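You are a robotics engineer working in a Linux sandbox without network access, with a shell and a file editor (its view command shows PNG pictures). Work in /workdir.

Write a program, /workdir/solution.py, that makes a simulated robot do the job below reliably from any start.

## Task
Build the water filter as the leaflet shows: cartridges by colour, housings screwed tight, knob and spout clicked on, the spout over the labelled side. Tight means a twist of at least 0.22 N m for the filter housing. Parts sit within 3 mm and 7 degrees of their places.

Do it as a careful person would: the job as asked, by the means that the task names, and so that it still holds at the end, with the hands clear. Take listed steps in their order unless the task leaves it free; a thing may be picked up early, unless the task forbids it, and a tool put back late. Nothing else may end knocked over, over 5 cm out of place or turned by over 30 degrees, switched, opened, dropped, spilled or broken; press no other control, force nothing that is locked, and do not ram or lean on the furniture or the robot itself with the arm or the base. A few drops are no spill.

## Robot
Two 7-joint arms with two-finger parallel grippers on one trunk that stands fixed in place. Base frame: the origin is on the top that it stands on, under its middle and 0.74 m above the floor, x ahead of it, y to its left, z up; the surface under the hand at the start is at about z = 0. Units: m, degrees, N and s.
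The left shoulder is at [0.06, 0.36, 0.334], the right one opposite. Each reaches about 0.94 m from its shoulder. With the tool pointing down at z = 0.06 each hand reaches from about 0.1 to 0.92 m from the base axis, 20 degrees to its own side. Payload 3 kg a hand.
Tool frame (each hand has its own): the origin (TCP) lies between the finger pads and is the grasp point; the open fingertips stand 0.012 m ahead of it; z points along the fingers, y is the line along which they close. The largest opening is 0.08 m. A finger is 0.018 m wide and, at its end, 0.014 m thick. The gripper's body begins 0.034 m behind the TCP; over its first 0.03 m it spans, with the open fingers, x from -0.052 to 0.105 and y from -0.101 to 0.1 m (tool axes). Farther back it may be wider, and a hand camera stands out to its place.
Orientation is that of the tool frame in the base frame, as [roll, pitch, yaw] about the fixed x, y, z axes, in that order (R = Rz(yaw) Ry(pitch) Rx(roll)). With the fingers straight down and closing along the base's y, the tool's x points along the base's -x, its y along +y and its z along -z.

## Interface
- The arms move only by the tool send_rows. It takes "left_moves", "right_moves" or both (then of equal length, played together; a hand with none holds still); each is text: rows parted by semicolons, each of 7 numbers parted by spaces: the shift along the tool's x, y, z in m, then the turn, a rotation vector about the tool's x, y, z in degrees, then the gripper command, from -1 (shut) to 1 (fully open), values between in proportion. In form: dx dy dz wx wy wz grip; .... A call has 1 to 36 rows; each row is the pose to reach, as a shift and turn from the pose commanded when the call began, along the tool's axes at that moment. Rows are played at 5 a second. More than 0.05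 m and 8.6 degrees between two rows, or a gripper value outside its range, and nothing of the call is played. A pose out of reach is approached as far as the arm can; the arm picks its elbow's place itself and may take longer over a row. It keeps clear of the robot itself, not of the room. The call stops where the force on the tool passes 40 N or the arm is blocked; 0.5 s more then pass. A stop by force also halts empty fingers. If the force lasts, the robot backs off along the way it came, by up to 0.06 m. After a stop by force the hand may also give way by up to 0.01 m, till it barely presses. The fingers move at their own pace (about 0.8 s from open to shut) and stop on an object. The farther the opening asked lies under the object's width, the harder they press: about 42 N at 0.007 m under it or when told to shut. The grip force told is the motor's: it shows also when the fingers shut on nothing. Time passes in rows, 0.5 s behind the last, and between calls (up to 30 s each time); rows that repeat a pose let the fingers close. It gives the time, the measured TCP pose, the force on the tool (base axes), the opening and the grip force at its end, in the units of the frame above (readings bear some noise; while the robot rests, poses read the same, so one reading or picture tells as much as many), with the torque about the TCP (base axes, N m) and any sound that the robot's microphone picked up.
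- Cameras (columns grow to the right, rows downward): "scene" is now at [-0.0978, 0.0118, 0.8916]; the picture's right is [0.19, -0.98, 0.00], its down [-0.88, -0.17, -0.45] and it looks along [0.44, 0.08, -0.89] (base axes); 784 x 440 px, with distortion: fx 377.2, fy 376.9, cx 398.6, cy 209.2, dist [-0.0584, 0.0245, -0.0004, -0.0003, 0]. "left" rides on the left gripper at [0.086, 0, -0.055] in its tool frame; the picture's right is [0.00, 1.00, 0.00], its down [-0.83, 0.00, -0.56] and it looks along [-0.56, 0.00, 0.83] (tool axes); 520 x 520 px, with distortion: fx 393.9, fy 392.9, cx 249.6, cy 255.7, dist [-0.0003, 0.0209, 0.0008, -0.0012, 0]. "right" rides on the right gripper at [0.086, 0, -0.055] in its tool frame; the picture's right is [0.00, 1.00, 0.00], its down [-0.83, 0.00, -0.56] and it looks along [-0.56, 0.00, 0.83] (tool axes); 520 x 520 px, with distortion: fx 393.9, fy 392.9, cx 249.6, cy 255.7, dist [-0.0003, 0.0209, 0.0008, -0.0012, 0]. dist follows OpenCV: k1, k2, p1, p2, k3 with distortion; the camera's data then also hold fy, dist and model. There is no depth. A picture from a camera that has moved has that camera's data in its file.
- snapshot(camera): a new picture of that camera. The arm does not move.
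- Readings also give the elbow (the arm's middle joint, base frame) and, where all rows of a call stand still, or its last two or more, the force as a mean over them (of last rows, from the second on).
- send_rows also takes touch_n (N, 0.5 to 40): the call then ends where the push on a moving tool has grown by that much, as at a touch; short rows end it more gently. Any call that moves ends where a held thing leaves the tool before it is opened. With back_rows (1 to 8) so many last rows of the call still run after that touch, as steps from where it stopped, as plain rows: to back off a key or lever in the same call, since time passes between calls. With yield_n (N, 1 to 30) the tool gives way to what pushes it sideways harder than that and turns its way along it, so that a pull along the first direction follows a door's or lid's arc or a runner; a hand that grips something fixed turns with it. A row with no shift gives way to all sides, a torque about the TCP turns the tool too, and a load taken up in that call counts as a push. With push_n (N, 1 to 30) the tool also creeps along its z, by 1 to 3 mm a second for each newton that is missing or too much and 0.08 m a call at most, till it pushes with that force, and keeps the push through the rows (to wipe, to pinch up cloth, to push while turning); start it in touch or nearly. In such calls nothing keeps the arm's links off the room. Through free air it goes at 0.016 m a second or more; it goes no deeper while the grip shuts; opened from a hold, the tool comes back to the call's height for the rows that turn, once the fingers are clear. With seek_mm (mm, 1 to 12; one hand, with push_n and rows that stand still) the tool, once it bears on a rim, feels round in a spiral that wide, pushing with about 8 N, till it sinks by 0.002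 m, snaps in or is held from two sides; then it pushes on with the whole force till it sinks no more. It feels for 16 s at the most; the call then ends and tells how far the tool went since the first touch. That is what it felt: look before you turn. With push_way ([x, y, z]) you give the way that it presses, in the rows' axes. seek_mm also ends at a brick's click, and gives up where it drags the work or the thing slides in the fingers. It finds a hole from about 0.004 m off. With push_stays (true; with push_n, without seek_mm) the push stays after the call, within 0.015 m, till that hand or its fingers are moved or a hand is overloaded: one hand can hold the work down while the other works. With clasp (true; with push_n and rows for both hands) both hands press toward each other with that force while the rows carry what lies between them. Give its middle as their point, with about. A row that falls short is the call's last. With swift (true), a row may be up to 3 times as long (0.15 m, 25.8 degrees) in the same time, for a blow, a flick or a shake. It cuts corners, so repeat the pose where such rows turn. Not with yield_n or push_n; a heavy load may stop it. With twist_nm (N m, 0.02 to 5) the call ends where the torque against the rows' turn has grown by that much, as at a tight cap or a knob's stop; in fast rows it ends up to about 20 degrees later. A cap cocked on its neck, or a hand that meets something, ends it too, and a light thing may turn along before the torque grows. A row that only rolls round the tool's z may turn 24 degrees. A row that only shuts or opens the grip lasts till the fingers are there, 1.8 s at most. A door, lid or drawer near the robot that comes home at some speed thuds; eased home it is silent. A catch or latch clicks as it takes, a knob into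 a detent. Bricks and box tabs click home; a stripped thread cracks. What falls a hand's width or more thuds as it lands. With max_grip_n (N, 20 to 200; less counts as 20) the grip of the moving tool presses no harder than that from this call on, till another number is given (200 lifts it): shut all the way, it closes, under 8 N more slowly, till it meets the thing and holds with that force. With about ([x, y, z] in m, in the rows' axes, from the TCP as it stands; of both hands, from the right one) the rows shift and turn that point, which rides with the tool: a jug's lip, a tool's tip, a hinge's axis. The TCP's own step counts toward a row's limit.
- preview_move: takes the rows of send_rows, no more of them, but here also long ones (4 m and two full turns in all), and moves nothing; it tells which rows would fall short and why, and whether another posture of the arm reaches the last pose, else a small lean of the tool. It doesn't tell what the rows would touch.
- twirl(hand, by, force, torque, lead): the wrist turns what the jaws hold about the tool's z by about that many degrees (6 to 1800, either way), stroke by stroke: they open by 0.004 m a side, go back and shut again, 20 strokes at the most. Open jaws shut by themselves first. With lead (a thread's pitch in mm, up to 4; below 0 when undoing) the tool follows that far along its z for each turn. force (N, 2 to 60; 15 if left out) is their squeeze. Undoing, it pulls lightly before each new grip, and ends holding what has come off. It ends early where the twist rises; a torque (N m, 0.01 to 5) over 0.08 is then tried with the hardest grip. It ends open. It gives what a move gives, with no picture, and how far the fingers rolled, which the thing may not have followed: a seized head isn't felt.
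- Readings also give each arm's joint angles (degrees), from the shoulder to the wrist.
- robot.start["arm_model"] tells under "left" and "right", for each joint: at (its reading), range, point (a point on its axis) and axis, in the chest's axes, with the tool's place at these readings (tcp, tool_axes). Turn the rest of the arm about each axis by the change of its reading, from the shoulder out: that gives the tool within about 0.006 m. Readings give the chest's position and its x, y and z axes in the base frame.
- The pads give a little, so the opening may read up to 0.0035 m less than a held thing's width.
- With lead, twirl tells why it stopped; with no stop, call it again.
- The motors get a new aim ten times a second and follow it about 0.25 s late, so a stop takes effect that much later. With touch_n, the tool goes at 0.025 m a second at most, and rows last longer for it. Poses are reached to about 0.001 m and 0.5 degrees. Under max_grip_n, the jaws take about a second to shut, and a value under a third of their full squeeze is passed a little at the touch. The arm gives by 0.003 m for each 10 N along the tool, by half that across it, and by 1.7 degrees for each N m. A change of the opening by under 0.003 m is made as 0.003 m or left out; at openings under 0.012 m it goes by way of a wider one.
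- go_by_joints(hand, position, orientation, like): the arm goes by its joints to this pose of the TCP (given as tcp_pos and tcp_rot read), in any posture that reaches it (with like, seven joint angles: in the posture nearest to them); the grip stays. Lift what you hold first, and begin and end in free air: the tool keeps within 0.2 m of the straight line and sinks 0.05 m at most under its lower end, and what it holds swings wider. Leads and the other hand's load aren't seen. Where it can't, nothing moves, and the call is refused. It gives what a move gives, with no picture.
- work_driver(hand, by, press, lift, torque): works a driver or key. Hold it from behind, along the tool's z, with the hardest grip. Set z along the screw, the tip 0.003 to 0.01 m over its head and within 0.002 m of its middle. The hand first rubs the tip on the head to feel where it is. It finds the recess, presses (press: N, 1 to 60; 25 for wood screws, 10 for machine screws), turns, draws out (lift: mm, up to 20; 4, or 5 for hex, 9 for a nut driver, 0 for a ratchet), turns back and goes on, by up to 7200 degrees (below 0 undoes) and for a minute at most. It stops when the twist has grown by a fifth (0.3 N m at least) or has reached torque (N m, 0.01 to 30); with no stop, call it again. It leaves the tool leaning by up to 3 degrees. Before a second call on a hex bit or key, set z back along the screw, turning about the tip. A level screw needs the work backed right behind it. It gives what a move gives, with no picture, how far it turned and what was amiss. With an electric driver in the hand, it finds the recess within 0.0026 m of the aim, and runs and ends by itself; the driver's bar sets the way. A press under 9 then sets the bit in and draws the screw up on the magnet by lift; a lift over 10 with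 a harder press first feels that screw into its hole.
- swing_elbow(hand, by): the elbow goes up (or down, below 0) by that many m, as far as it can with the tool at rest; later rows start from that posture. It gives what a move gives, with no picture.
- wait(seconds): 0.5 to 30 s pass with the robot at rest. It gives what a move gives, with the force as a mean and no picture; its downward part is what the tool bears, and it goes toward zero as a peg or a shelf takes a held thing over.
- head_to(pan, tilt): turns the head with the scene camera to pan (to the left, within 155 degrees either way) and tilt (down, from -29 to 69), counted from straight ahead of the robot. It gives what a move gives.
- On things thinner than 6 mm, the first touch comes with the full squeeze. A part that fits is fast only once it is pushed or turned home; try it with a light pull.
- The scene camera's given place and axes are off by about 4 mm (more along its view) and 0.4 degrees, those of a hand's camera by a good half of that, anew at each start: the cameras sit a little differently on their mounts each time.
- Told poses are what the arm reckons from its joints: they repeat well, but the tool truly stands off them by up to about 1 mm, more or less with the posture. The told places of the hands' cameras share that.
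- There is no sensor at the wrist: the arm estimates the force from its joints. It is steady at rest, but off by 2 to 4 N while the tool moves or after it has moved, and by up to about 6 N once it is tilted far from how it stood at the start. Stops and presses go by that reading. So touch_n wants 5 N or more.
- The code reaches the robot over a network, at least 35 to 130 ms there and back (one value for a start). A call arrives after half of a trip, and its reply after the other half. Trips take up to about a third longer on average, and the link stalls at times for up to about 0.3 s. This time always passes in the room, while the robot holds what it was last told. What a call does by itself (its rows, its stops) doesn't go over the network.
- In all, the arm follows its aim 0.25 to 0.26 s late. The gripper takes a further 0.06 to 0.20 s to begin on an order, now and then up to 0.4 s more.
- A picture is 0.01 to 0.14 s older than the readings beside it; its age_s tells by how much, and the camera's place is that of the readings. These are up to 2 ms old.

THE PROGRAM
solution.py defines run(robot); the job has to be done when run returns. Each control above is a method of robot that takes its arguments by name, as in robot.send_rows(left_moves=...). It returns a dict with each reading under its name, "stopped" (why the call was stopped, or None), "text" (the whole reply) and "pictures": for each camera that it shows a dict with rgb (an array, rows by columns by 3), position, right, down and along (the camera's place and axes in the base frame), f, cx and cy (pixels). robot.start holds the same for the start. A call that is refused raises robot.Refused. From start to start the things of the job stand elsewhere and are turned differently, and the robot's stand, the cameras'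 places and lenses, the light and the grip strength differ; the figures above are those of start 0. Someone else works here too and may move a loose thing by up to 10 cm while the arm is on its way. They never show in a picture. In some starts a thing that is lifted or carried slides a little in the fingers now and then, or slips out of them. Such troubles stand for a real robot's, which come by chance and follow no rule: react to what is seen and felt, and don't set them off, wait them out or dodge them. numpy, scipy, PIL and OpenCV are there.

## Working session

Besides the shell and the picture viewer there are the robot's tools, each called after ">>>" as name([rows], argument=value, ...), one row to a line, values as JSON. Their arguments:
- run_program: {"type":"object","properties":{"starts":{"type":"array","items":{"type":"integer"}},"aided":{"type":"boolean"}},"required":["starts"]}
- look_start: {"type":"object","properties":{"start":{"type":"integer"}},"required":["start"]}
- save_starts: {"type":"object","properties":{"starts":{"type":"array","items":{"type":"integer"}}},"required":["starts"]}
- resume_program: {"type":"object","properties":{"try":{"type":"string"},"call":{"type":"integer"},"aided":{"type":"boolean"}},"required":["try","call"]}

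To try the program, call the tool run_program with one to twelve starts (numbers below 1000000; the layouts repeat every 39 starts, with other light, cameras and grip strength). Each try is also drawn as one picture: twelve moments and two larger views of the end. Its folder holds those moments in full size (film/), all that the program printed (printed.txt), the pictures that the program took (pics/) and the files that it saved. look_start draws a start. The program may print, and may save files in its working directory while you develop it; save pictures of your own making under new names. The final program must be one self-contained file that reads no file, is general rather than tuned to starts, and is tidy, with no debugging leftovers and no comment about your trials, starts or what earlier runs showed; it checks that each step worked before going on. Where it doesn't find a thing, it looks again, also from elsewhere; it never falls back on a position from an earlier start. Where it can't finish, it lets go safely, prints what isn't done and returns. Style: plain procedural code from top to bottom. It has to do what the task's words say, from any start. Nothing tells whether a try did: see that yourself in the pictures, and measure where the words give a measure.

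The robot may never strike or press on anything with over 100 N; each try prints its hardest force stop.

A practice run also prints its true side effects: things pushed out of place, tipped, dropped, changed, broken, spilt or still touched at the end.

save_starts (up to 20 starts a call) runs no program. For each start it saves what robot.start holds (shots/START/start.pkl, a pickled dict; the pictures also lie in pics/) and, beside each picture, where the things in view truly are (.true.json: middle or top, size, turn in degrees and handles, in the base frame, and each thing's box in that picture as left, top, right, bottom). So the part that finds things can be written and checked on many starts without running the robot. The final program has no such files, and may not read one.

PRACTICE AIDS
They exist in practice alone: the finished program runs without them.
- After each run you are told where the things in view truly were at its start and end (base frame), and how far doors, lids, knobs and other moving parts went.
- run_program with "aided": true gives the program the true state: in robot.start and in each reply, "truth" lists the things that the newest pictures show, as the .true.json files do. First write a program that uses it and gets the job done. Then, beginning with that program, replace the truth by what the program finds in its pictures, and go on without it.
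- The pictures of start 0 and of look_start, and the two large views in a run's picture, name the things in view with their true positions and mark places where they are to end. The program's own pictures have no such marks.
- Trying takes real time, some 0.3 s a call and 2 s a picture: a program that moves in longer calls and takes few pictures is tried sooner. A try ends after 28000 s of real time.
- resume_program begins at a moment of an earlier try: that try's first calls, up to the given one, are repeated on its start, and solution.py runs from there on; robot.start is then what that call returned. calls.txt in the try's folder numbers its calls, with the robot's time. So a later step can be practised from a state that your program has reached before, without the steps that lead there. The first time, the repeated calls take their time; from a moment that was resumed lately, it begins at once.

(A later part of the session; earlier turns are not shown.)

>>> run_program(starts=[55,56,57,58,59,60,61,62,63,64,65,66], aided=true)

```text
start 55: the program ran to its end; ended at 734 s after 459 calls; force stops 0; side effects: none; picture: runs/026_start55/film.png
truly, at the start (base frame, m): filter base middle [0.263, 0.021, 0.032], turned -84.0 degrees; sealing ring middle [0.457, 0.118, 0.023], turned -90.0 degrees; sediment cartridge middle [0.418, 0.233, 0.056], turned -115.0 degrees; sealing ring middle [0.457, 0.031, 0.023], turned -90.0 degrees; carbon cartridge middle [0.274, 0.439, 0.056], turned -62.0 degrees; sealing ring middle [0.456, -0.056, 0.023], turned -90.0 degrees; mineral cartridge middle [0.295, 0.247, 0.056], turned -77.0 degrees; filter housing middle [0.364, -0.252, 0.028], turned -93.0 degrees; filter housing middle [0.255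, -0.284, 0.028], turned -36.0 degrees; filter housing middle [0.471, -0.313, 0.028], turned 45.0 degrees; valve knob middle [0.585, 0.272, 0.01], turned 45.0 degrees; filter spout middle [0.466, -0.154, 0.095], turned 0.0 degrees; filter leaflet middle [0.658, -0.063, 0.133], turned -88.0 degrees; ribbed parts board middle [0.457, 0.008, 0.016], turned -90.0 degrees
truly, at the end (base frame, m): filter base middle [0.261, 0.022, 0.032], turned -84.0 degrees; sealing ring middle [0.264, -0.012, 0.04], turned -103.0 degrees; sediment cartridge middle [0.246, 0.157, 0.093], turned -67.0 degrees; sealing ring middle [0.246, 0.156, 0.04], turned -87.0 degrees; carbon cartridge middle [0.256, 0.071, 0.093], turned 154.0 degrees; sealing ring middle [0.255, 0.073, 0.04], turned -44.0 degrees; mineral cartridge middle [0.264, -0.012, 0.093], turned -101.0 degrees; filter housing middle [0.255, 0.072, 0.107], turned -81.0 degrees; filter housing middle [0.264, -0.012, 0.107], turned -90.0 degrees; filter housing middle [0.246, 0.157, 0.107], turned -62.0 degrees; valve knob middle [0.277, -0.129, 0.055], turned -24.0 degrees; filter spout middle [0.239, -0.086, 0.124], turned -83.0 degrees
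The filter is built.
calls 459 time 734.0 cpu 63

start 56: the program ran to its end; ended at 776 s after 465 calls; force stops 0; side effects: none; picture: runs/026_start56/film.png
truly, at the start (base frame, m): filter base middle [0.172, 0.045, 0.032], turned 106.0 degrees; sealing ring middle [0.371, 0.155, 0.023], turned -79.0 degrees; sediment cartridge middle [0.355, 0.376, 0.056], turned 99.0 degrees; sealing ring middle [0.388, 0.07, 0.023], turned -79.0 degrees; carbon cartridge middle [0.296, 0.288, 0.056], turned 23.0 degrees; sealing ring middle [0.405, -0.015, 0.023], turned -79.0 degrees; mineral cartridge middle [0.416, 0.247, 0.056], turned -21.0 degrees; filter housing middle [0.328, -0.202, 0.028], turned -172.0 degrees; filter housing middle [0.323, -0.342, 0.028], turned -39.0 degrees; filter housing middle [0.545, -0.218, 0.028], turned -36.0 degrees; valve knob middle [0.505, 0.143, 0.01], turned 114.0 degrees; filter spout middle [0.434, -0.109, 0.095], turned 11.0 degrees; filter leaflet middle [0.655, 0.106, 0.133], turned -86.0 degrees; ribbed parts board middle [0.392, 0.048, 0.016], turned -79.0 degrees
truly, at the end (base frame, m): filter base middle [0.171, 0.045, 0.032], turned 106.0 degrees; sediment cartridge middle [0.207, -0.086, 0.093], turned 54.0 degrees; carbon cartridge middle [0.185, -0.003, 0.093], turned -37.0 degrees; sealing ring middle [0.206, -0.085, 0.039], turned -118.0 degrees; mineral cartridge middle [0.161, 0.079, 0.093], turned 25.0 degrees; filter housing middle [0.161, 0.078, 0.107], turned 9.0 degrees; filter housing middle [0.207, -0.085, 0.107], turned -157.0 degrees; filter housing middle [0.184, -0.003, 0.107], turned -79.0 degrees; valve knob middle [0.13, 0.191, 0.055], turned -109.0 degrees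; filter spout middle [0.175, 0.156, 0.124], turned 107.0 degrees
The filter is built.
calls 465 time 775.6 cpu 64

start 57: the program ran to its end; ended at 793 s after 498 calls; force stops 0; side effects: none; picture: runs/026_start57/film.png
truly, at the start (base frame, m): filter base middle [0.297, 0.048, 0.032], turned 90.0 degrees; sealing ring middle [0.455, 0.098, 0.023], turned -101.0 degrees; sediment cartridge middle [0.479, 0.296, 0.056], turned 15.0 degrees; sealing ring middle [0.438, 0.013, 0.023], turned -101.0 degrees; carbon cartridge middle [0.342, 0.376, 0.056], turned 179.0 degrees; sealing ring middle [0.421, -0.073, 0.023], turned -101.0 degrees; mineral cartridge middle [0.34, 0.289, 0.056], turned 159.0 degrees; filter housing middle [0.208, -0.296, 0.028], turned -101.0 degrees; filter housing middle [0.314, -0.479, 0.028], turned 16.0 degrees; filter housing middle [0.405, -0.312, 0.028], turned -179.0 degrees; valve knob middle [0.476, 0.233, 0.01], turned 52.0 degrees; filter spout middle [0.411, -0.171, 0.095], turned -11.0 degrees; filter leaflet middle [0.674, -0.062, 0.133], turned -91.0 degrees; ribbed parts board middle [0.433, -0.01, 0.016], turned -101.0 degrees
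truly, at the end (base frame, m): filter base middle [0.296, 0.047, 0.032], turned 90.0 degrees; sealing ring middle [0.296, 0.082, 0.039], turned -132.0 degrees; sediment cartridge middle [0.296, -0.088, 0.093], turned -15.0 degrees; sealing ring middle [0.295, -0.003, 0.04], turned -58.0 degrees; carbon cartridge middle [0.296, -0.003, 0.093], turned 165.0 degrees; sealing ring middle [0.296, -0.087, 0.039], turned -109.0 degrees; mineral cartridge middle [0.296, 0.083, 0.093], turned 175.0 degrees; filter housing middle [0.296, 0.082, 0.107], turned 96.0 degrees; filter housing middle [0.296, -0.088, 0.107], turned -144.0 degrees; filter housing middle [0.296, -0.003, 0.107], turned 51.0 degrees; valve knob middle [0.295, 0.199, 0.055], turned 81.0 degrees; filter spout middle [0.329, 0.152, 0.124], turned 89.0 degrees
The filter is built.
calls 498 time 793.0 cpu 68

start 58: the program ran to its end; ended at 662 s after 289 calls; force stops 0; side effects: none; picture: runs/026_start58/film.png
truly, at the start (base frame, m): filter base middle [0.256, 0.098, 0.032], turned -77.0 degrees; sealing ring middle [0.47, 0.201, 0.023], turned -90.0 degrees; sediment cartridge middle [0.303, 0.431, 0.056], turned -78.0 degrees; sealing ring middle [0.47, 0.114, 0.023], turned -90.0 degrees; carbon cartridge middle [0.453, 0.548, 0.056], turned 87.0 degrees; sealing ring middle [0.47, 0.027, 0.023], turned -90.0 degrees; mineral cartridge middle [0.392, 0.328, 0.056], turned -175.0 degrees; filter housing middle [0.186, -0.237, 0.028], turned -91.0 degrees; filter housing middle [0.322, -0.338, 0.028], turned -177.0 degrees; filter housing middle [0.319, -0.21, 0.028], turned 13.0 degrees; valve knob middle [0.381, 0.202, 0.01], turned -96.0 degrees; filter spout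 middle [0.479, -0.071, 0.095], turned 0.0 degrees; filter leaflet middle [0.648, -0.018, 0.133], turned -86.0 degrees; ribbed parts board middle [0.47, 0.091, 0.016], turned -90.0 degrees
truly, at the end (base frame, m): filter base middle [0.256, 0.098, 0.032], turned -77.0 degrees; sealing ring middle [0.245, 0.146, 0.04], turned -90.0 degrees; sediment cartridge middle [0.226, 0.23, 0.093], turned -168.0 degrees; sealing ring middle [0.264, 0.064, 0.04], turned -62.0 degrees; carbon cartridge middle [0.245, 0.146, 0.093], turned 87.0 degrees; sealing ring middle [0.227, 0.229, 0.04], turned -10.0 degrees; mineral cartridge middle [0.392, 0.328, 0.056], turned -175.0 degrees; filter housing middle [0.186, -0.237, 0.028], turned -91.0 degrees; filter housing middle [0.322, -0.338, 0.028], turned -177.0 degrees; filter housing middle [0.319, -0.21, 0.028], turned 13.0 degrees; valve knob middle [0.381, 0.202, 0.01], turned -96.0 degrees; filter spout middle [0.479, -0.071, 0.095], turned 0.0 degrees; lid middle [0.69, -0.69, 0.283], turned -90.0 degrees
Trouble: the beige cartridge left the fingers
Trouble: the black cartridge left the fingers
Trouble: the part is not to be seen
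Trouble: the part is not to be seen
Trouble: the part is not to be seen
Trouble: the part is not to be seen
Trouble: the part is not to be seen
Trouble: the part is not to be seen
Not done: cartridge on neck 2, cartridge on neck 3, tight housing on neck 1, tight housing on neck 2, tight housing on neck 3, knob, spout
calls 289 time 662.0 cpu 359

start 59: the program ran to its end; ended at 756 s after 468 calls; force stops 0; side effects: none; picture: runs/026_start59/film.png
truly, at the start (base frame, m): filter base middle [0.261, 0.063, 0.032], turned -104.0 degrees; sealing ring middle [0.437, 0.13, 0.023], turned -79.0 degrees; sediment cartridge middle [0.367, 0.336, 0.056], turned 65.0 degrees; sealing ring middle [0.455, 0.044, 0.023], turned -79.0 degrees; carbon cartridge middle [0.388, 0.416, 0.056], turned 165.0 degrees; sealing ring middle [0.472, -0.041, 0.023], turned -79.0 degrees; mineral cartridge middle [0.393, 0.27, 0.056], turned 177.0 degrees; filter housing middle [0.355, -0.202, 0.028], turned 32.0 degrees; filter housing middle [0.304, -0.348, 0.028], turned -41.0 degrees; filter housing middle [0.507, -0.229, 0.028], turned -90.0 degrees; valve knob middle [0.443, 0.37, 0.01], turned -178.0 degrees; filter spout middle [0.501, -0.135, 0.095], turned 11.0 degrees; filter leaflet middle [0.65, -0.039, 0.133], turned -90.0 degrees; ribbed parts board middle [0.459, 0.022, 0.016], turned -79.0 degrees
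truly, at the end (base frame, m): filter base middle [0.259, 0.063, 0.032], turned -104.0 degrees; sealing ring middle [0.292, 0.194, 0.039], turned -50.0 degrees; sediment cartridge middle [0.29, 0.195, 0.093], turned 80.0 degrees; sealing ring middle [0.25, 0.029, 0.04], turned -80.0 degrees; carbon cartridge middle [0.271, 0.111, 0.093], turned 152.0 degrees; sealing ring middle [0.27, 0.112, 0.04], turned -34.0 degrees; mineral cartridge middle [0.25, 0.029, 0.093], turned 148.0 degrees; filter housing middle [0.271, 0.112, 0.107], turned -95.0 degrees; filter housing middle [0.291, 0.195, 0.107], turned -98.0 degrees; filter housing middle [0.251, 0.03, 0.107], turned -127.0 degrees; valve knob middle [0.223, -0.084, 0.055], turned 97.0 degrees; filter spout middle [0.202, -0.03, 0.124], turned -104.0 degrees
The filter is built.
calls 468 time 755.5 cpu 64

start 60: the program ran to its end; ended at 271 s after 149 calls; force stops 0; side effects: none; picture: runs/026_start60/film.png
truly, at the start (base frame, m): filter base middle [0.292, 0.032, 0.032], turned -77.0 degrees; sealing ring middle [0.46, 0.145, 0.023], turned -90.0 degrees; sediment cartridge middle [0.461, 0.402, 0.056], turned 22.0 degrees; sealing ring middle [0.46, 0.058, 0.023], turned -90.0 degrees; carbon cartridge middle [0.299, 0.355, 0.056], turned 4.0 degrees; sealing ring middle [0.46, -0.029, 0.023], turned -90.0 degrees; mineral cartridge middle [0.36, 0.279, 0.056], turned 156.0 degrees; filter housing middle [0.249, -0.238, 0.028], turned 143.0 degrees; filter housing middle [0.307, -0.414, 0.028], turned 72.0 degrees; filter housing middle [0.447, -0.275, 0.028], turned 25.0 degrees; valve knob middle [0.432, 0.255, 0.01], turned -152.0 degrees; filter spout middle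 [0.47, -0.127, 0.095], turned 0.0 degrees; filter leaflet middle [0.639, 0.044, 0.133], turned -96.0 degrees; ribbed parts board middle [0.46, 0.035, 0.016], turned -90.0 degrees
truly, at the end (base frame, m): filter base middle [0.293, 0.032, 0.032], turned -78.0 degrees; sealing ring middle [0.298, -0.035, 0.049], turned 153.0 degrees; sediment cartridge middle [0.461, 0.402, 0.056], turned 22.0 degrees; sealing ring middle [0.282, 0.08, 0.04], turned -59.0 degrees; carbon cartridge middle [0.299, 0.355, 0.056], turned 4.0 degrees; sealing ring middle [0.263, 0.164, 0.04], turned -34.0 degrees; mineral cartridge middle [0.36, 0.279, 0.056], turned 156.0 degrees; filter housing middle [0.249, -0.238, 0.028], turned 143.0 degrees; filter housing middle [0.307, -0.414, 0.028], turned 72.0 degrees; filter housing middle [0.447, -0.275, 0.028], turned 25.0 degrees; valve knob middle [0.432, 0.255, 0.01], turned -152.0 degrees; filter spout middle [0.47, -0.127, 0.095], turned 0.0 degrees
Trouble: the ring 3 left the fingers
Trouble: no hand can take the part
Trouble: no hand can take the part
Trouble: no hand can take the part
Trouble: no hand can take the part
Trouble: no hand can take the part
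Trouble: no hand can take the part
Not done: ring on neck 3, cartridge on neck 1, cartridge on neck 2, cartridge on neck 3, tight housing on neck 1, tight housing on neck 2, tight housing on neck 3, knob, spout
calls 149 time 271.1 cpu 81

start 61: the program ran to its end; ended at 832 s after 513 calls; force stops 0; side effects: none; picture: runs/026_start61/film.png
truly, at the start (base frame, m): filter base middle [0.245, 0.075, 0.032], turned 85.0 degrees; sealing ring middle [0.439, 0.135, 0.023], turned -95.0 degrees; sediment cartridge middle [0.314, 0.377, 0.056], turned -146.0 degrees; sealing ring middle [0.432, 0.048, 0.023], turned -95.0 degrees; carbon cartridge middle [0.387, 0.465, 0.056], turned -80.0 degrees; sealing ring middle [0.425, -0.039, 0.023], turned -95.0 degrees; mineral cartridge middle [0.381, 0.265, 0.056], turned -175.0 degrees; filter housing middle [0.244, -0.241, 0.028], turned -85.0 degrees; filter housing middle [0.352, -0.373, 0.028], turned -70.0 degrees; filter housing middle [0.496, -0.276, 0.028], turned 126.0 degrees; valve knob middle [0.382, 0.358, 0.01], turned 5.0 degrees; filter spout middle [0.426, -0.137, 0.095], turned -5.0 degrees; filter leaflet middle [0.6, 0.043, 0.133], turned -90.0 degrees; ribbed parts board middle [0.43, 0.025, 0.016], turned -95.0 degrees
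truly, at the end (base frame, m): filter base middle [0.246, 0.076, 0.032], turned 86.0 degrees; sealing ring middle [0.249, 0.111, 0.039], turned -179.0 degrees; sediment cartridge middle [0.236, -0.059, 0.093], turned -165.0 degrees; sealing ring middle [0.242, 0.025, 0.039], turned -115.0 degrees; carbon cartridge middle [0.243, 0.025, 0.093], turned 141.0 degrees; mineral cartridge middle [0.249, 0.111, 0.093], turned 165.0 degrees; filter housing middle [0.242, 0.026, 0.107], turned 105.0 degrees; filter housing middle [0.236, -0.059, 0.107], turned -102.0 degrees; filter housing middle [0.248, 0.111, 0.107], turned -126.0 degrees; valve knob middle [0.257, 0.227, 0.055], turned 16.0 degrees; filter spout middle [0.287, 0.177, 0.124], turned 85.0 degrees; lid middle [0.64, -0.74, 0.283], turned -90.0 degrees
The filter is built.
calls 513 time 831.6 cpu 68

start 62: the program ran to its end; ended at 745 s after 453 calls; force stops 1, the hardest at 40 N; side effects: none; picture: runs/026_start62/film.png
truly, at the start (base frame, m): filter base middle [0.299, 0.036, 0.032], turned 104.0 degrees; sealing ring middle [0.486, 0.248, 0.023], turned -99.0 degrees; sediment cartridge middle [0.346, 0.349, 0.056], turned -134.0 degrees; sealing ring middle [0.472, 0.162, 0.023], turned -99.0 degrees; carbon cartridge middle [0.436, 0.435, 0.056], turned 59.0 degrees; sealing ring middle [0.458, 0.076, 0.023], turned -99.0 degrees; mineral cartridge middle [0.281, 0.307, 0.056], turned -177.0 degrees; filter housing middle [0.151, -0.169, 0.028], turned -93.0 degrees; filter housing middle [0.348, -0.331, 0.028], turned 57.0 degrees; filter housing middle [0.349, -0.202, 0.065], turned -111.0 degrees; valve knob middle [0.618, 0.3, 0.01], turned 115.0 degrees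; filter spout middle [0.453, -0.022, 0.095], turned -9.0 degrees; filter leaflet middle [0.665, 0.039, 0.133], turned -92.0 degrees; ribbed parts board middle [0.469, 0.14, 0.016], turned -99.0 degrees
truly, at the end (base frame, m): filter base middle [0.3, 0.037, 0.032], turned 104.0 degrees; sediment cartridge middle [0.333, -0.094, 0.093], turned -119.0 degrees; sealing ring middle [0.313, -0.011, 0.04], turned -144.0 degrees; carbon cartridge middle [0.312, -0.013, 0.093], turned -31.0 degrees; sealing ring middle [0.291, 0.071, 0.04], turned -87.0 degrees; mineral cartridge middle [0.291, 0.071, 0.093], turned 136.0 degrees; filter housing middle [0.291, 0.071, 0.107], turned 172.0 degrees; filter housing middle [0.312, -0.012, 0.107], turned -99.0 degrees; filter housing middle [0.332, -0.094, 0.107], turned -106.0 degrees; valve knob middle [0.263, 0.184, 0.055], turned 144.0 degrees; filter spout middle [0.307, 0.146, 0.124], turned 103.0 degrees; lid middle [0.69, -0.69, 0.283], turned -90.0 degrees
Trouble: the arm has no free way
Trouble: the arm has no free way
Trouble: the arm has no free way
Trouble: the arm has no free way
The filter is built.
calls 453 time 745.3 cpu 82

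start 63: the program ran to its end; ended at 1213 s after 655 calls; force stops 0; side effects: none; picture: runs/026_start63/film.png
truly, at the start (base frame, m): filter base middle [0.278, 0.077, 0.032], turned -101.0 degrees; sealing ring middle [0.45, 0.169, 0.023], turned -86.0 degrees; sediment cartridge middle [0.389, 0.404, 0.056], turned 174.0 degrees; sealing ring middle [0.456, 0.082, 0.023], turned -86.0 degrees; carbon cartridge middle [0.496, 0.516, 0.056], turned 23.0 degrees; sealing ring middle [0.462, -0.005, 0.023], turned -86.0 degrees; mineral cartridge middle [0.229, 0.302, 0.056], turned 71.0 degrees; filter housing middle [0.258, -0.223, 0.065], turned -74.0 degrees; filter housing middle [0.328, -0.371, 0.028], turned 111.0 degrees; filter housing middle [0.493, -0.265, 0.028], turned -55.0 degrees; valve knob middle [0.462, 0.261, 0.01], turned -107.0 degrees; filter spout middle [0.478, -0.102, 0.095], turned 4.0 degrees; filter leaflet middle [0.647, 0.125, 0.133], turned -95.0 degrees; ribbed parts board middle [0.458, 0.059, 0.016], turned -86.0 degrees
truly, at the end (base frame, m): filter base middle [0.277, 0.078, 0.032], turned -101.0 degrees; sediment cartridge middle [0.302, 0.21, 0.093], turned -152.0 degrees; carbon cartridge middle [0.286, 0.126, 0.093], turned -19.0 degrees; mineral cartridge middle [0.27, 0.044, 0.093], turned 29.0 degrees; filter housing middle [0.301, 0.21, 0.107], turned -47.0 degrees; filter housing middle [0.27, 0.043, 0.107], turned 133.0 degrees; filter housing middle [0.286, 0.127, 0.107], turned 37.0 degrees; valve knob middle [0.249, -0.072, 0.055], turned -148.0 degrees; filter spout middle [0.606, -0.161, 0.008], turned 58.0 degrees; lid middle [0.69, -0.69, 0.283], turned -90.0 degrees
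Trouble: the spout does not click home
Trouble: the spout does not go into its seat
Trouble: the spout does not go into its seat
Trouble: the spout is not where it was
Trouble: no hand can take the part
Trouble: the fingers missed the spout
Trouble: no hand can take the part
Not done: spout
calls 655 time 1213.1 cpu 213

start 64: the program ran to its end; ended at 1083 s after 610 calls; force stops 0; side effects: none; picture: runs/026_start64/film.png
truly, at the start (base frame, m): filter base middle [0.313, -0.022, 0.032], turned -88.0 degrees; sealing ring middle [0.447, 0.089, 0.023], turned -79.0 degrees; sediment cartridge middle [0.349, 0.255, 0.056], turned -64.0 degrees; sealing ring middle [0.463, 0.004, 0.023], turned -79.0 degrees; carbon cartridge middle [0.272, 0.387, 0.056], turned 136.0 degrees; sealing ring middle [0.48, -0.082, 0.023], turned -79.0 degrees; mineral cartridge middle [0.173, 0.103, 0.056], turned 79.0 degrees; filter housing middle [0.279, -0.3, 0.028], turned -33.0 degrees; filter housing middle [0.274, -0.439, 0.028], turned -145.0 degrees; filter housing middle [0.426, -0.315, 0.028], turned 110.0 degrees; valve knob middle [0.471, 0.199, 0.01], turned 60.0 degrees; filter spout middle [0.508, -0.176, 0.095], turned 11.0 degrees; filter leaflet middle [0.675, -0.032, 0.133], turned -90.0 degrees; ribbed parts board middle [0.468, -0.019, 0.016], turned -79.0 degrees
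truly, at the end (base frame, m): filter base middle [0.312, -0.021, 0.032], turned -88.0 degrees; sealing ring middle [0.313, -0.057, 0.039], turned -73.0 degrees; sediment cartridge middle [0.307, 0.114, 0.093], turned -44.0 degrees; carbon cartridge middle [0.31, 0.029, 0.093], turned 93.0 degrees; mineral cartridge middle [0.314, -0.055, 0.093], turned 109.0 degrees; filter housing middle [0.31, 0.029, 0.107], turned 98.0 degrees; filter housing middle [0.313, -0.056, 0.107], turned -13.0 degrees; filter housing middle [0.307, 0.114, 0.107], turned -67.0 degrees; valve knob middle [0.317, -0.173, 0.055], turned 75.0 degrees; filter spout middle [0.282, -0.127, 0.124], turned -88.0 degrees
Trouble: the ring 3 left the fingers
Trouble: the ring 3 left the fingers
Trouble: the housing 3 is not where it was
Trouble: the housing 3 left the fingers
The filter is built.
calls 610 time 1083.0 cpu 264

start 65: the program ran to its end; ended at 820 s after 512 calls; force stops 0; side effects: none; picture: runs/026_start65/film.png
truly, at the start (base frame, m): filter base middle [0.242, 0.115, 0.032], turned -106.0 degrees; sealing ring middle [0.431, 0.286, 0.023], turned -87.0 degrees; sediment cartridge middle [0.321, 0.464, 0.056], turned 91.0 degrees; sealing ring middle [0.435, 0.2, 0.023], turned -87.0 degrees; carbon cartridge middle [0.259, 0.54, 0.056], turned 152.0 degrees; sealing ring middle [0.439, 0.113, 0.023], turned -87.0 degrees; mineral cartridge middle [0.225, 0.347, 0.056], turned -171.0 degrees; filter housing middle [0.094, -0.144, 0.028], turned -176.0 degrees; filter housing middle [0.274, -0.346, 0.028], turned 169.0 degrees; filter housing middle [0.416, -0.178, 0.028], turned 0.0 degrees; valve knob middle [0.398, 0.415, 0.01], turned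 44.0 degrees; filter spout middle [0.454, 0.015, 0.095], turned 3.0 degrees; filter leaflet middle [0.612, 0.096, 0.133], turned -92.0 degrees; ribbed parts board middle [0.436, 0.177, 0.016], turned -87.0 degrees
truly, at the end (base frame, m): filter base middle [0.241, 0.116, 0.032], turned -106.0 degrees; sealing ring middle [0.232, 0.083, 0.04], turned -178.0 degrees; sediment cartridge middle [0.279, 0.245, 0.093], turned 90.0 degrees; sealing ring middle [0.28, 0.245, 0.04], turned -60.0 degrees; carbon cartridge middle [0.256, 0.164, 0.093], turned 45.0 degrees; sealing ring middle [0.255, 0.164, 0.04], turned -64.0 degrees; mineral cartridge middle [0.231, 0.083, 0.093], turned 157.0 degrees; filter housing middle [0.232, 0.082, 0.107], turned -60.0 degrees; filter housing middle [0.255, 0.164, 0.107], turned 178.0 degrees; filter housing middle [0.279, 0.245, 0.107], turned -55.0 degrees; valve knob middle [0.199, -0.03, 0.055], turned 27.0 degrees; filter spout middle [0.18, 0.024, 0.124], turned -107.0 degrees; lid middle [0.64, -0.64, 0.283], turned -90.0 degrees
The filter is built.
calls 512 time 820.0 cpu 70

start 66: the program ran to its end; ended at 824 s after 508 calls; force stops 0; side effects: none; picture: runs/026_start66/film.png
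truly, at the start (base frame, m): filter base middle [0.338, 0.075, 0.032], turned -92.0 degrees; sealing ring middle [0.468, 0.199, 0.023], turned -88.0 degrees; sediment cartridge middle [0.258, 0.386, 0.056], turned -22.0 degrees; sealing ring middle [0.471, 0.112, 0.023], turned -88.0 degrees; carbon cartridge middle [0.466, 0.375, 0.056], turned 27.0 degrees; sealing ring middle [0.474, 0.025, 0.023], turned -88.0 degrees; mineral cartridge middle [0.231, 0.257, 0.056], turned -89.0 degrees; filter housing middle [0.215, -0.115, 0.028], turned 113.0 degrees; filter housing middle [0.216, -0.302, 0.028], turned -65.0 degrees; filter housing middle [0.423, -0.215, 0.028], turned -117.0 degrees; valve knob middle [0.39, 0.359, 0.01], turned 31.0 degrees; filter spout middle [0.487, -0.072, 0.095], turned 2.0 degrees; filter leaflet middle [0.64, 0.075, 0.133], turned -87.0 degrees; ribbed parts board middle [0.471, 0.089, 0.016], turned -88.0 degrees
truly, at the end (base frame, m): filter base middle [0.336, 0.075, 0.032], turned -92.0 degrees; sealing ring middle [0.34, 0.21, 0.04], turned -178.0 degrees; sediment cartridge middle [0.341, 0.21, 0.093], turned 81.0 degrees; sealing ring middle [0.338, 0.125, 0.04], turned -122.0 degrees; carbon cartridge middle [0.338, 0.125, 0.093], turned -35.0 degrees; sealing ring middle [0.336, 0.041, 0.04], turned -91.0 degrees; mineral cartridge middle [0.335, 0.04, 0.093], turned -91.0 degrees; filter housing middle [0.338, 0.125, 0.107], turned -22.0 degrees; filter housing middle [0.335, 0.04, 0.107], turned -129.0 degrees; filter housing middle [0.341, 0.21, 0.107], turned -100.0 degrees; valve knob middle [0.332, -0.077, 0.055], turned 12.0 degrees; filter spout middle [0.3, -0.03, 0.124], turned -90.0 degrees; lid middle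 [0.69, -0.69, 0.283], turned -90.0 degrees
Trouble: the base is not where it was
Trouble: the base is not where it was
The filter is built.
calls 508 time 823.8 cpu 73
```

```bash
cd /workdir; echo 58; grep -n -E "PRINT|survey|find|fit |>>|SITE" runs/026_start58/log.txt | sed -n '/left the/,$p' | cut -c1-230 | head -60
```

```text
58
105:141 t216    >> send_rows ['stopped in row 4 (left hand): the held thing left the tool; the commanded pose is now the measured one']
106:141 t217 PRINT Trouble: the beige cartridge left the fingers
107:148 t224 fit base | 0.62 err[-2.1 -0.5 -32.0] yaw -76.8/-77.0 tilt 0.0/0
108:148 t224 fit leaflet | 0.65 ?
109:148 t224 fit housing 1 | 0.88 err[-0.1 -0.6 0.5] yaw 12.7/13.0 tilt 90.0/90 | 0.63 err[-0.7 -0.9 0.5] yaw -167.1/13.0 tilt 90.0/90
110:148 t224 fit housing 2 | 0.76 err[-1.1 -0.6 0.5] yaw -176.8/-177.0 tilt 90.0/90 | 0.58 err[-0.5 -0.4 0.5] yaw 3.3/-177.0 tilt 90.0/90
111:148 t224 fit housing 3 | 0.71 err[-0.6 0.2 0.5] yaw -90.9/-91.0 tilt 90.0/90 | 0.53 err[-0.7 1.4 0.5] yaw 89.0/-91.0 tilt 90.0/90
112:148 t224 fit blue cartridge | 0.59 err[-1.2 -0.6 0.0] yaw 0.0/-175.0 tilt 0.0/0
113:148 t224 fit black cartridge | 0.56 err[0.7 -2.3 0.0] yaw 0.0/87.0 tilt 0.0/0
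114:148 t224 fit knob | 0.58 err[-1.9 -1.5 0.0] yaw 0.0/-96.0 tilt 0.0/0
115:148 t224 fit board | 0.53 ?
116:158 t243 fit base | 0.63 err[-0.6 -0.0 -32.0] yaw -77.7/-77.0 tilt 0.0/0
117:158 t243 fit leaflet | 0.68 ?
118:158 t243 fit housing 1 | 0.76 err[-0.8 -0.2 0.5] yaw 12.9/13.0 tilt 90.0/90 | 0.57 err[-1.0 -0.1 0.5] yaw -167.5/13.0 tilt 90.0/90
119:158 t243 fit housing 2 | 0.82 err[-1.6 -0.4 0.5] yaw -176.8/-177.0 tilt 90.0/90 | 0.59 err[-0.6 -0.3 0.5] yaw 3.3/-177.0 tilt 90.0/90
120:158 t243 fit housing 3 | 0.71 err[-1.7 0.4 0.5] yaw -90.6/-91.0 tilt 90.0/90 | 0.53 err[-1.3 1.6 0.5] yaw 88.7/-91.0 tilt 90.0/90
121:158 t243 fit blue cartridge | 0.63 err[0.1 -0.8 0.0] yaw 0.0/-175.0 tilt 0.0/0
122:158 t243 fit black cartridge | 0.64 err[0.7 -2.2 0.0] yaw 0.0/87.0 tilt 0.0/0
123:158 t243 fit knob | 0.58 err[0.6 -0.8 0.0] yaw 0.0/-96.0 tilt 0.0/0
124:158 t243 fit board | 0.62 ?
125:158 t243 find beige cartridge 0.91
126:158 t243 find beige cartridge 0.89
127:158 t243 find beige cartridge 0.89
128:158 t243 find beige cartridge 0.89
129:158 t243 fit beige cartridge | 0.47 err[-0.3 -0.6 0.0] yaw 0.0/-75.0 tilt 0.0/0 | 0.53 err[1.4 -1.4 0.1] yaw 0.8/-75.0 tilt 2.6/0
130:158 t243 fit beige cartridge | 0.47 err[-0.3 -0.6 0.0] yaw 0.0/-75.0 tilt 0.0/0
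131:158 t243 fit beige cartridge | 0.51 err[0.4 1.6 -2.3] yaw 63.1/-75.0 tilt 1.5/0 | 0.55 err[0.9 1.6 -2.7] yaw 63.2/-75.0 tilt 1.4/0
132:158 t243 fit beige cartridge | 0.51 err[0.4 1.6 -2.3] yaw 63.1/-75.0 tilt 1.5/0
133:158 t243 fit beige cartridge | 0.52 err[0.7 0.9 -1.9] yaw -59.5/-75.0 tilt 1.1/0 | 0.54 err[1.1 1.5 -2.7] yaw -60.5/-75.0 tilt 1.4/0
134:158 t243 fit beige cartridge | 0.52 err[0.7 0.9 -1.9] yaw -59.5/-75.0 tilt 1.1/0
135:158 t243 fit beige cartridge | 0.47 err[-0.4 -0.4 -0.9] yaw -147.4/-75.0 tilt 0.1/0 | 0.54 err[1.0 1.3 -2.5] yaw -146.7/-75.0 tilt 1.3/0
136:158 t243 fit beige cartridge | 0.47 err[-0.4 -0.4 -0.9] yaw -147.4/-75.0 tilt 0.1/0
137:158 t243 survey [] [('beige cartridge', [0.304, 0.435, 0.0], 0)]
138:159 t276 SITE left beige cartridge cost 1.25 lean 25 [0.3037 0.4354 0.    ] [-32. -38.   7. 154.  12.  88.  15.] 0.0 0.0
139:162 t282 fit beige cartridge | 0.52 err[0.2 0.2 0.0] yaw 0.0/-75.0 tilt 0.0/0 | 0.54 err[-0.4 0.2 0.5] yaw 2.8/-75.0 tilt 0.6/0
140:162 t282 fit beige cartridge | 0.52 err[0.2 0.2 0.0] yaw 0.0/-75.0 tilt 0.0/0
141:165 t286 fit beige cartridge | 0.58 err[0.0 0.8 0.0] yaw 0.0/-75.0 tilt 0.0/0 | 0.59 err[-0.0 0.5 -0.1] yaw -0.5/-75.0 tilt 0.3/0
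142:165 t286 fit beige cartridge | 0.58 err[0.0 0.8 0.0] yaw 0.0/-75.0 tilt 0.0/0
145:170 t295 SITE left beige cartridge cost 0.66 lean 25 [0.2266 0.2298 0.037 ] [ -6. -60.  40. 157.  19.  97. -38.] 0.0 0.0
147:172 t297 fit base | 0.96 err[-1.6 -0.1 -32.0] yaw -78.0/-77.0 tilt 0.0/0
149:175 t301 fit base | 0.97 err[-1.2 0.1 -32.0] yaw -78.0/-77.0 tilt 0.0/0
151:178 t303    >> send_rows ["stopped in row 10 (left hand): the force on the tool changed by as much as was asked; the commanded pose now lies on the row's line, as far along as the tool got"]
154:182 t310 SITE left black cartridge cost 0.94 lean 0 [0.4537 0.5458 0.    ] [-26. -18.   1. 141.   0.  57. -71.] 0.0 0.0
155:184 t312 fit black cartridge | 0.66 err[1.0 0.9 0.0] yaw 0.0/87.0 tilt 0.0/0
156:187 t316 fit black cartridge | 0.72 err[0.9 0.9 0.0] yaw 0.0/87.0 tilt 0.0/0
159:192 t325 SITE left black cartridge cost 0.74 lean 0 [0.2445 0.147  0.037 ] [ -5. -72.  46. 161.  43.  86. -39.] 0.0 0.0
161:194 t327 fit base | 0.89 err[-0.3 0.7 -32.0] yaw -78.1/-77.0 tilt 0.0/0
162:196 t329    >> send_rows ['stopped in row 10 (left hand): the held thing left the tool; the commanded pose is now the measured one']
163:196 t331 PRINT Trouble: the black cartridge left the fingers
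164:203 t339 fit base | 0.58 err[-1.6 -0.2 -32.0] yaw -77.0/-77.0 tilt 0.0/0
165:203 t339 fit leaflet | 0.66 ?
166:203 t339 fit housing 1 | 0.88 err[-0.3 -0.3 0.5] yaw 12.7/13.0 tilt 90.0/90 | 0.65 err[-0.9 -0.6 0.5] yaw -167.2/13.0 tilt 90.0/90
167:203 t339 fit housing 2 | 0.79 err[-1.2 -0.5 0.5] yaw -176.8/-177.0 tilt 90.0/90 | 0.59 err[-0.6 -0.4 0.5] yaw 3.3/-177.0 tilt 90.0/90
168:203 t339 fit housing 3 | 0.75 err[-1.0 0.4 0.5] yaw -90.8/-91.0 tilt 90.0/90 | 0.57 err[-1.1 -1.4 0.5] yaw 89.2/-91.0 tilt 90.0/90
169:203 t339 fit blue cartridge | 0.63 err[-0.9 -0.6 0.0] yaw 0.0/-175.0 tilt 0.0/0
170:203 t339 fit knob | 0.57 err[-1.3 -1.0 0.0] yaw 0.0/-96.0 tilt 0.0/0
171:203 t339 fit board | 0.58 ?
172:213 t359 fit base | 0.56 err[-1.3 -0.2 -32.0] yaw -77.2/-77.0 tilt 0.0/0
173:213 t359 fit leaflet | 0.62 ?
174:213 t359 fit housing 1 | 0.75 err[-0.7 -0.2 0.5] yaw 12.8/13.0 tilt 90.0/90 | 0.58 err[-1.3 -0.4 0.5] yaw -167.3/13.0 tilt 90.0/90
```

```bash
cd /workdir && echo 63; sed -n '/SITE .* spout/,$p' runs/026_start63/log.txt | grep -v -E " fit (housing|base|leaflet|board|.* cartridge)" | cut -c1-200 | head -90
```

```text
63
452 t724 SITE left spout cost 0.54 lean 0 [ 0.4779 -0.0664  0.0125] [ 44.  10.   2. 103.  -2.  69. -39.] 0.0 0.0
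457 t732 down [-0.5 0.2 2.7] z 0.1529 F [2.3, -0.5, 0.9] M [0.02, 0.25, 0.05] gap 0.0276 0.1
459 t734 grip left spout z 0.1507 F [0.8, 0.7, 0.9] M [-0.11, 0.14, 0.05] gap 0.0094 38.9
462 t739 SITE left spout cost 0.31 lean 0 [ 0.2562 -0.0267  0.042 ] [  73.  -21.   -9.  138.   -4.   63. -124.] 0.0 0.0
464 t742 hold spout 0.58 0.58 err[1.2 0.3 -1.1] yaw 170.0/-98.0 tilt 0.6/1 change [-0.   0.6  0.  -0.7  0.4 -0.3]
467 t746 hold spout 0.41 0.50 err[-5.8 1.1 2.3] yaw 169.3/-99.0 tilt 8.0/1 change [ 0.7  0.2  0.   0.2 -7.8 -0.2]
469 t747 over spout true offset [4.7 -2.8 30.5] tilt 7 yaw -98.0
470 t750 touch left -4.6 z 0.1774 F [0.8, 0.7, 2.9] M [-0.09, 0.02, 0.15] gap 0.0094 38.7
471 t752 push left 22.0 z 0.1773 F [-0.8, 3.4, 21.7] M [-0.02, 0.18, 0.07] gap 0.0094 38.3
472 t753 push left 27.0 z 0.1769 F [-1.0, 3.7, 26.2] M [-0.01, 0.21, 0.05] gap 0.0094 38.6
473 t755 push left 30.0 z 0.1768 F [-1.4, 3.9, 30.8] M [-0.07, 0.24, 0.04] gap 0.0094 39.1
474 t757 push left 30.0 z 0.1767 F [-1.1, 3.2, 28.6] M [-0.11, 0.2, 0.01] gap 0.0094 39.6
475 t758 push left 0.0 z 0.1767 F [-1.9, 4.0, 32.5] M [-0.12, 0.19, 0.01] gap 0.0094 38.6
475 t758 PRINT Trouble: the spout does not click home
481 t766 SITE left spout cost 0.48 lean 7 [ 0.2572 -0.0253  0.042 ] [  54.  -24.   10.  141.   -2.   59. -126.] 0.0 0.0
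484 t774 hold spout 0.42 0.47 err[-5.2 -1.1 0.1] yaw 169.9/-101.0 tilt 2.1/8 change [-0.2  0.2  0.   0.9  2.1 -0.1]
487 t778 hold spout 0.47 0.48 err[-3.8 -1.1 -0.2] yaw 169.3/-102.0 tilt 1.7/6 change [-0.1 -0.2  0.   0.1  1.7  0.2]
489 t780 over spout true offset [2.6 0.2 32.5] tilt 4 yaw -102.0
490 t780    >> send_rows ["stopped in row 7 (left hand): the force on the tool changed by as much as was asked; the commanded pose now lies on the row's line, as far along as the tool got"]
490 t782 touch left 11.5 z 0.1935 F [0.5, 0.0, 3.7] M [-0.04, 0.09, -0.02] gap 0.0094 39.2
491 t782    >> send_rows ['the left tool went since the first touch: [-0.0014, -0.0015, -0.0011]']
491 t799 seek left 0.0 z 0.1922 F [2.7, 1.9, 8.0] M [0.16, 0.06, 0.03] gap 0.0094 38.9
492 t799    >> send_rows ["stopped in row 2 (left hand): the force on the tool changed by as much as was asked; the commanded pose now lies on the row's line, as far along as the tool got"]
492 t800 touch left 10.2 z 0.1922 F [0.8, 1.3, 0.8] M [-0.06, 0.18, 0.02] gap 0.0094 38.7
493 t800    >> send_rows ['the left tool went since the first touch: [-0.0001, 0.0058, -0.0014]']
493 t817 seek left 0.0 z 0.1909 F [-1.3, -1.8, 9.0] M [-0.34, 0.14, -0.13] gap 0.0096 38.7
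494 t817    >> send_rows ["stopped in row 3 (left hand): the force on the tool changed by as much as was asked; the commanded pose now lies on the row's line, as far along as the tool got"]
494 t818 touch left 8.8 z 0.1908 F [0.9, -0.3, 0.3] M [0.04, 0.06, -0.09] gap 0.0094 38.6
494 t818 PRINT Trouble: the spout does not go into its seat
500 t826 SITE left spout cost 0.35 lean 3 [ 0.2561 -0.0321  0.0425] [ 51. -18.  13. 134.   2.  66. -39.] 0.0 0.0
503 t835 hold spout 0.38 0.38 err[-1.7 -5.2 -1.2] yaw -100.2/-9.0 tilt 2.1/4 change [ 0.2 -0.   0.   0.  -2.  -0.1]
506 t839    >> send_rows ["stopped in row 8 (left hand): the force on the tool changed by as much as was asked; the commanded pose now lies on the row's line, as far along as the tool got"]
506 t841 touch left 10.0 z 0.1905 F [-0.4, -0.2, 1.6] M [-0.04, 0.11, 0.06] gap 0.0094 39.1
507 t841    >> send_rows ['the left tool went since the first touch: [-0.0009, -0.0019, -0.0013]']
507 t858 seek left 0.0 z 0.1888 F [-0.1, 0.2, 7.9] M [0.06, 0.25, 0.01] gap 0.0094 38.7
508 t858    >> send_rows ["stopped in row 3 (left hand): the force on the tool changed by as much as was asked; the commanded pose now lies on the row's line, as far along as the tool got"]
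508 t859 touch left 8.2 z 0.1887 F [0.7, 2.1, 2.0] M [-0.3, 0.21, -0.02] gap 0.0094 38.9
509 t859    >> send_rows ['the left tool went since the first touch: [-0.002, -0.0043, -0.0018]']
509 t876 seek left 0.0 z 0.1871 F [4.1, -1.3, 6.2] M [0.11, 0.08, -0.04] gap 0.0094 39.6
510 t876    >> send_rows ["stopped in row 2 (left hand): the force on the tool changed by as much as was asked; the commanded pose now lies on the row's line, as far along as the tool got"]
510 t877 touch left 6.4 z 0.1869 F [2.3, -0.3, 3.2] M [0.03, 0.25, 0.0] gap 0.0094 38.7
510 t877 PRINT Trouble: the spout does not go into its seat
516 t884 SITE left spout cost 0.38 lean 5 [ 0.2561 -0.0326  0.0425] [ 50. -21.  10. 138.  10.  62. 104.] 0.0 0.0
519 t894 hold spout 0.48 0.43 err[8.7 5.0 -1.7] yaw 49.4/141.0 tilt 1.1/10 change [ 0.1 -1.9  0.  -0.3 -1.1  0.3]
522 t901 touch left -4.4 z 0.1761 F [1.3, -1.7, 0.2] M [0.25, 0.11, -0.12] gap 0.0094 38.7
523 t901 peek ([0.269, -0.013, 0.123], 11) [ 0.2573 -0.0293  0.1761] z 0.1761 F [1.3, -1.7, 0.2] M [0.25, 0.11, -0.12] gap 0.0094 38.7 [ 47.  -4.  15. 150.  14.  32. 100.]
526 t904 peek ([0.322, -0.014, 0.031], 110) [ 0.2584 -0.0292  0.3534] z 0.3534 F [1.3, 0.1, 0.2] M [0.07, 0.19, -0.19] gap 0.0283 0.1 [ 48. -22.  11. 138.  12.  62. 103.]
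527 t905 SITE left spout cost 1.51 lean 0 [ 0.2561 -0.0326  0.0425] [ 50. -21.  10. 138.   7.  62. -74.] 0.0 0.0
529 t910 PRINT Trouble: the spout is not where it was
544 t932 find spout 0.86
544 t932 find spout 0.86
544 t932 find spout 0.72
544 t932 fit spout | 0.46 err[5.5 -9.5 9.3] yaw 6.1/14.0 tilt 119.1/110 | 0.48 err[4.8 -8.1 3.4] yaw 6.6/14.0 tilt 118.9/110
544 t932 fit spout | 0.48 err[4.8 -8.1 3.4] yaw 6.6/14.0 tilt 118.9/110
544 t932 fit spout | 0.41 err[-0.6 -0.0 -12.3] yaw -7.3/14.0 tilt 97.5/110 | 0.46 err[-1.8 5.7 -13.9] yaw -15.4/14.0 tilt 100.1/110
544 t932 fit spout | 0.46 err[-1.8 5.7 -13.9] yaw -15.4/14.0 tilt 100.1/110
544 t932 fit spout | 0.35 err[30.6 -27.4 -41.0] yaw -167.8/14.0 tilt 56.6/110 | 0.37 err[31.0 -25.1 -43.1] yaw -167.1/14.0 tilt 58.4/110
544 t932 fit spout | 0.37 err[31.0 -25.1 -43.1] yaw -167.1/14.0 tilt 58.4/110
544 t932 survey [] [('spout', [0.261, -0.063, 0.078], 119)]
544 t932 PRINT Trouble: no hand can take the part
549 t967 fit spout | 0.47 err[7.2 -7.5 3.4] yaw 7.0/14.0 tilt 118.9/110 | 0.54 err[5.8 -9.9 5.6] yaw 12.5/14.0 tilt 117.9/110
549 t967 fit spout | 0.54 err[5.8 -9.9 8.6] yaw 12.5/14.0 tilt 117.9/110
550 t974 SITE right spout cost 1.38 lean 90 [ 0.2648 -0.0716  0.0803] [  47.   -2.   -4.  129.   10.   79. -155.] 0.0 0.0
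553 t980 fit spout | 0.35 err[13.6 5.3 8.6] yaw 12.2/14.0 tilt 117.9/110 | 0.40 err[8.6 -1.4 2.1] yaw 6.7/14.0 tilt 112.9/110
553 t980 fit spout | 0.40 err[8.6 -1.4 3.1] yaw 6.7/14.0 tilt 112.9/110
554 t983 SITE right spout cost 1.00 lean 90 [ 0.2604 -0.0567  0.0697] [  47.   -3.   -3.  132.    9.   74. -148.] 0.0 0.0
556 t984 fit spout | 0.49 err[0.4 -1.9 3.1] yaw 8.0/14.0 tilt 112.9/110 | 0.68 err[6.6 -1.1 3.4] yaw 3.9/14.0 tilt 100.5/110
556 t984 fit spout | 0.68 err[6.6 -1.1 3.4] yaw 3.9/14.0 tilt 100.5/110
557 t987 SITE left spout cost 0.69 lean 90 [ 0.2506 -0.0532  0.0536] [  54.   -3.   -2.  136.   17.   48. -135.] 0.0 0.0
561 t995 fit spout | 0.45 err[5.9 -1.5 3.4] yaw 2.9/14.0 tilt 100.5/110 | 0.54 err[-1.3 -0.9 -0.2] yaw 5.4/14.0 tilt 108.2/110
561 t995 fit spout | 0.54 err[-1.3 -0.9 -0.2] yaw 5.4/14.0 tilt 108.2/110
562 t998 SITE right spout cost 1.24 lean 90 [ 0.2476 -0.0543  0.0623] [  42.   -5.    6.  134.    5.   72. -142.] 0.0 0.0
566 t1007 fit spout | 0.46 err[1.1 -1.1 -0.2] yaw 8.8/14.0 tilt 108.2/110 | 0.46 err[0.1 -1.1 -1.2] yaw 9.1/14.0 tilt 108.0/110
566 t1007 fit spout | 0.46 err[0.1 -1.1 -1.2] yaw 9.1/14.0 tilt 108.0/110
569 t1011 fit spout | 0.31 err[2.9 -0.8 -1.2] yaw 8.9/14.0 tilt 108.0/110 | 0.43 err[1.7 -1.5 -6.8] yaw 4.7/14.0 tilt 108.4/110
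569 t1011 fit spout | 0.43 err[1.7 -1.5 -1.8] yaw 4.7/14.0 tilt 108.4/110
571 t1015 down [0.0 -0.0 2.5] z 0.0428 F [-1.2, 1.1, 0.0] M [-0.05, -0.13, 0.02] gap 0.0276 0.1
573 t1017 grip right spout z 0.0408 F [0.1, 0.5, -0.4] M [0.0, 0.13, 0.02] gap 0.0086 39.1
574 t1020 SITE right spout cost 0.59 lean 90 [ 0.476  -0.0663  0.0125] [  51.  -11.   -9.  158. -152.   60.  -16.] 0.0 0.0
576 t1025 hold spout 0.38 0.41 err[6.3 0.3 -2.3] yaw 108.8/-153.0 tilt 1.9/2 change [-3.2  1.4  5.3 -0.1 -1.8  0.7]
579 t1029    >> send_rows ["stopped in row 9 (right hand): the force on the tool changed by as much as was asked; the commanded pose now lies on the row's line, as far along as the tool got"]
579 t1032 touch right -0.3 z 0.1002 F [5.7, 4.5, 2.7] M [-0.3, 0.01, -0.18] gap 0.0086 38.5
580 t1032 peek ([0.46, -0.036, 0.096], 1) [ 0.4651 -0.0688  0.1002] z 0.1002 F [5.7, 4.5, 2.7] M [-0.3, 0.01, -0.18] gap 0.0086 38.5 [  51.   30.   -3.  151. -150.   92.    1.]
583 t1036 peek ([0.457, -0.036, 0.243], 12) [ 0.4641 -0.0697  0.3008] z 0.3008 F [5.6, 3.3, 0.8] M [-0.35, 0.14, -0.41] gap 0.0276 0.1 [  48.  -11.   -5.  159. -152.   63.  -16.]
584 t1037 SITE right spout cost 1.22 lean 0 [ 0.476  -0.0663  0.0125] [ 28.  -6.   9. 123.  -2.  65. -71.] 0.0 0.0
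585 t1037    >> go_by_joints ['heard: thud']
587 t1043 SITE right spout cost 1.47 lean 0 [ 0.4731 -0.0644  0.0125] [ 138.   21. -107.  120.   19.   69.  111.] 0.0 0.0
593 t1055 down [0.2 0.3 2.6] z 0.1527 F [-0.9, 1.2, 0.2] M [-0.07, -0.13, -0.12] gap 0.0276 0.0
595 t1057 grip right spout z 0.1504 F [-2.0, 2.5, 1.0] M [-0.13, -0.24, -0.05] gap 0.0 30.4
596 t1058 PRINT Trouble: the fingers missed the spout
```

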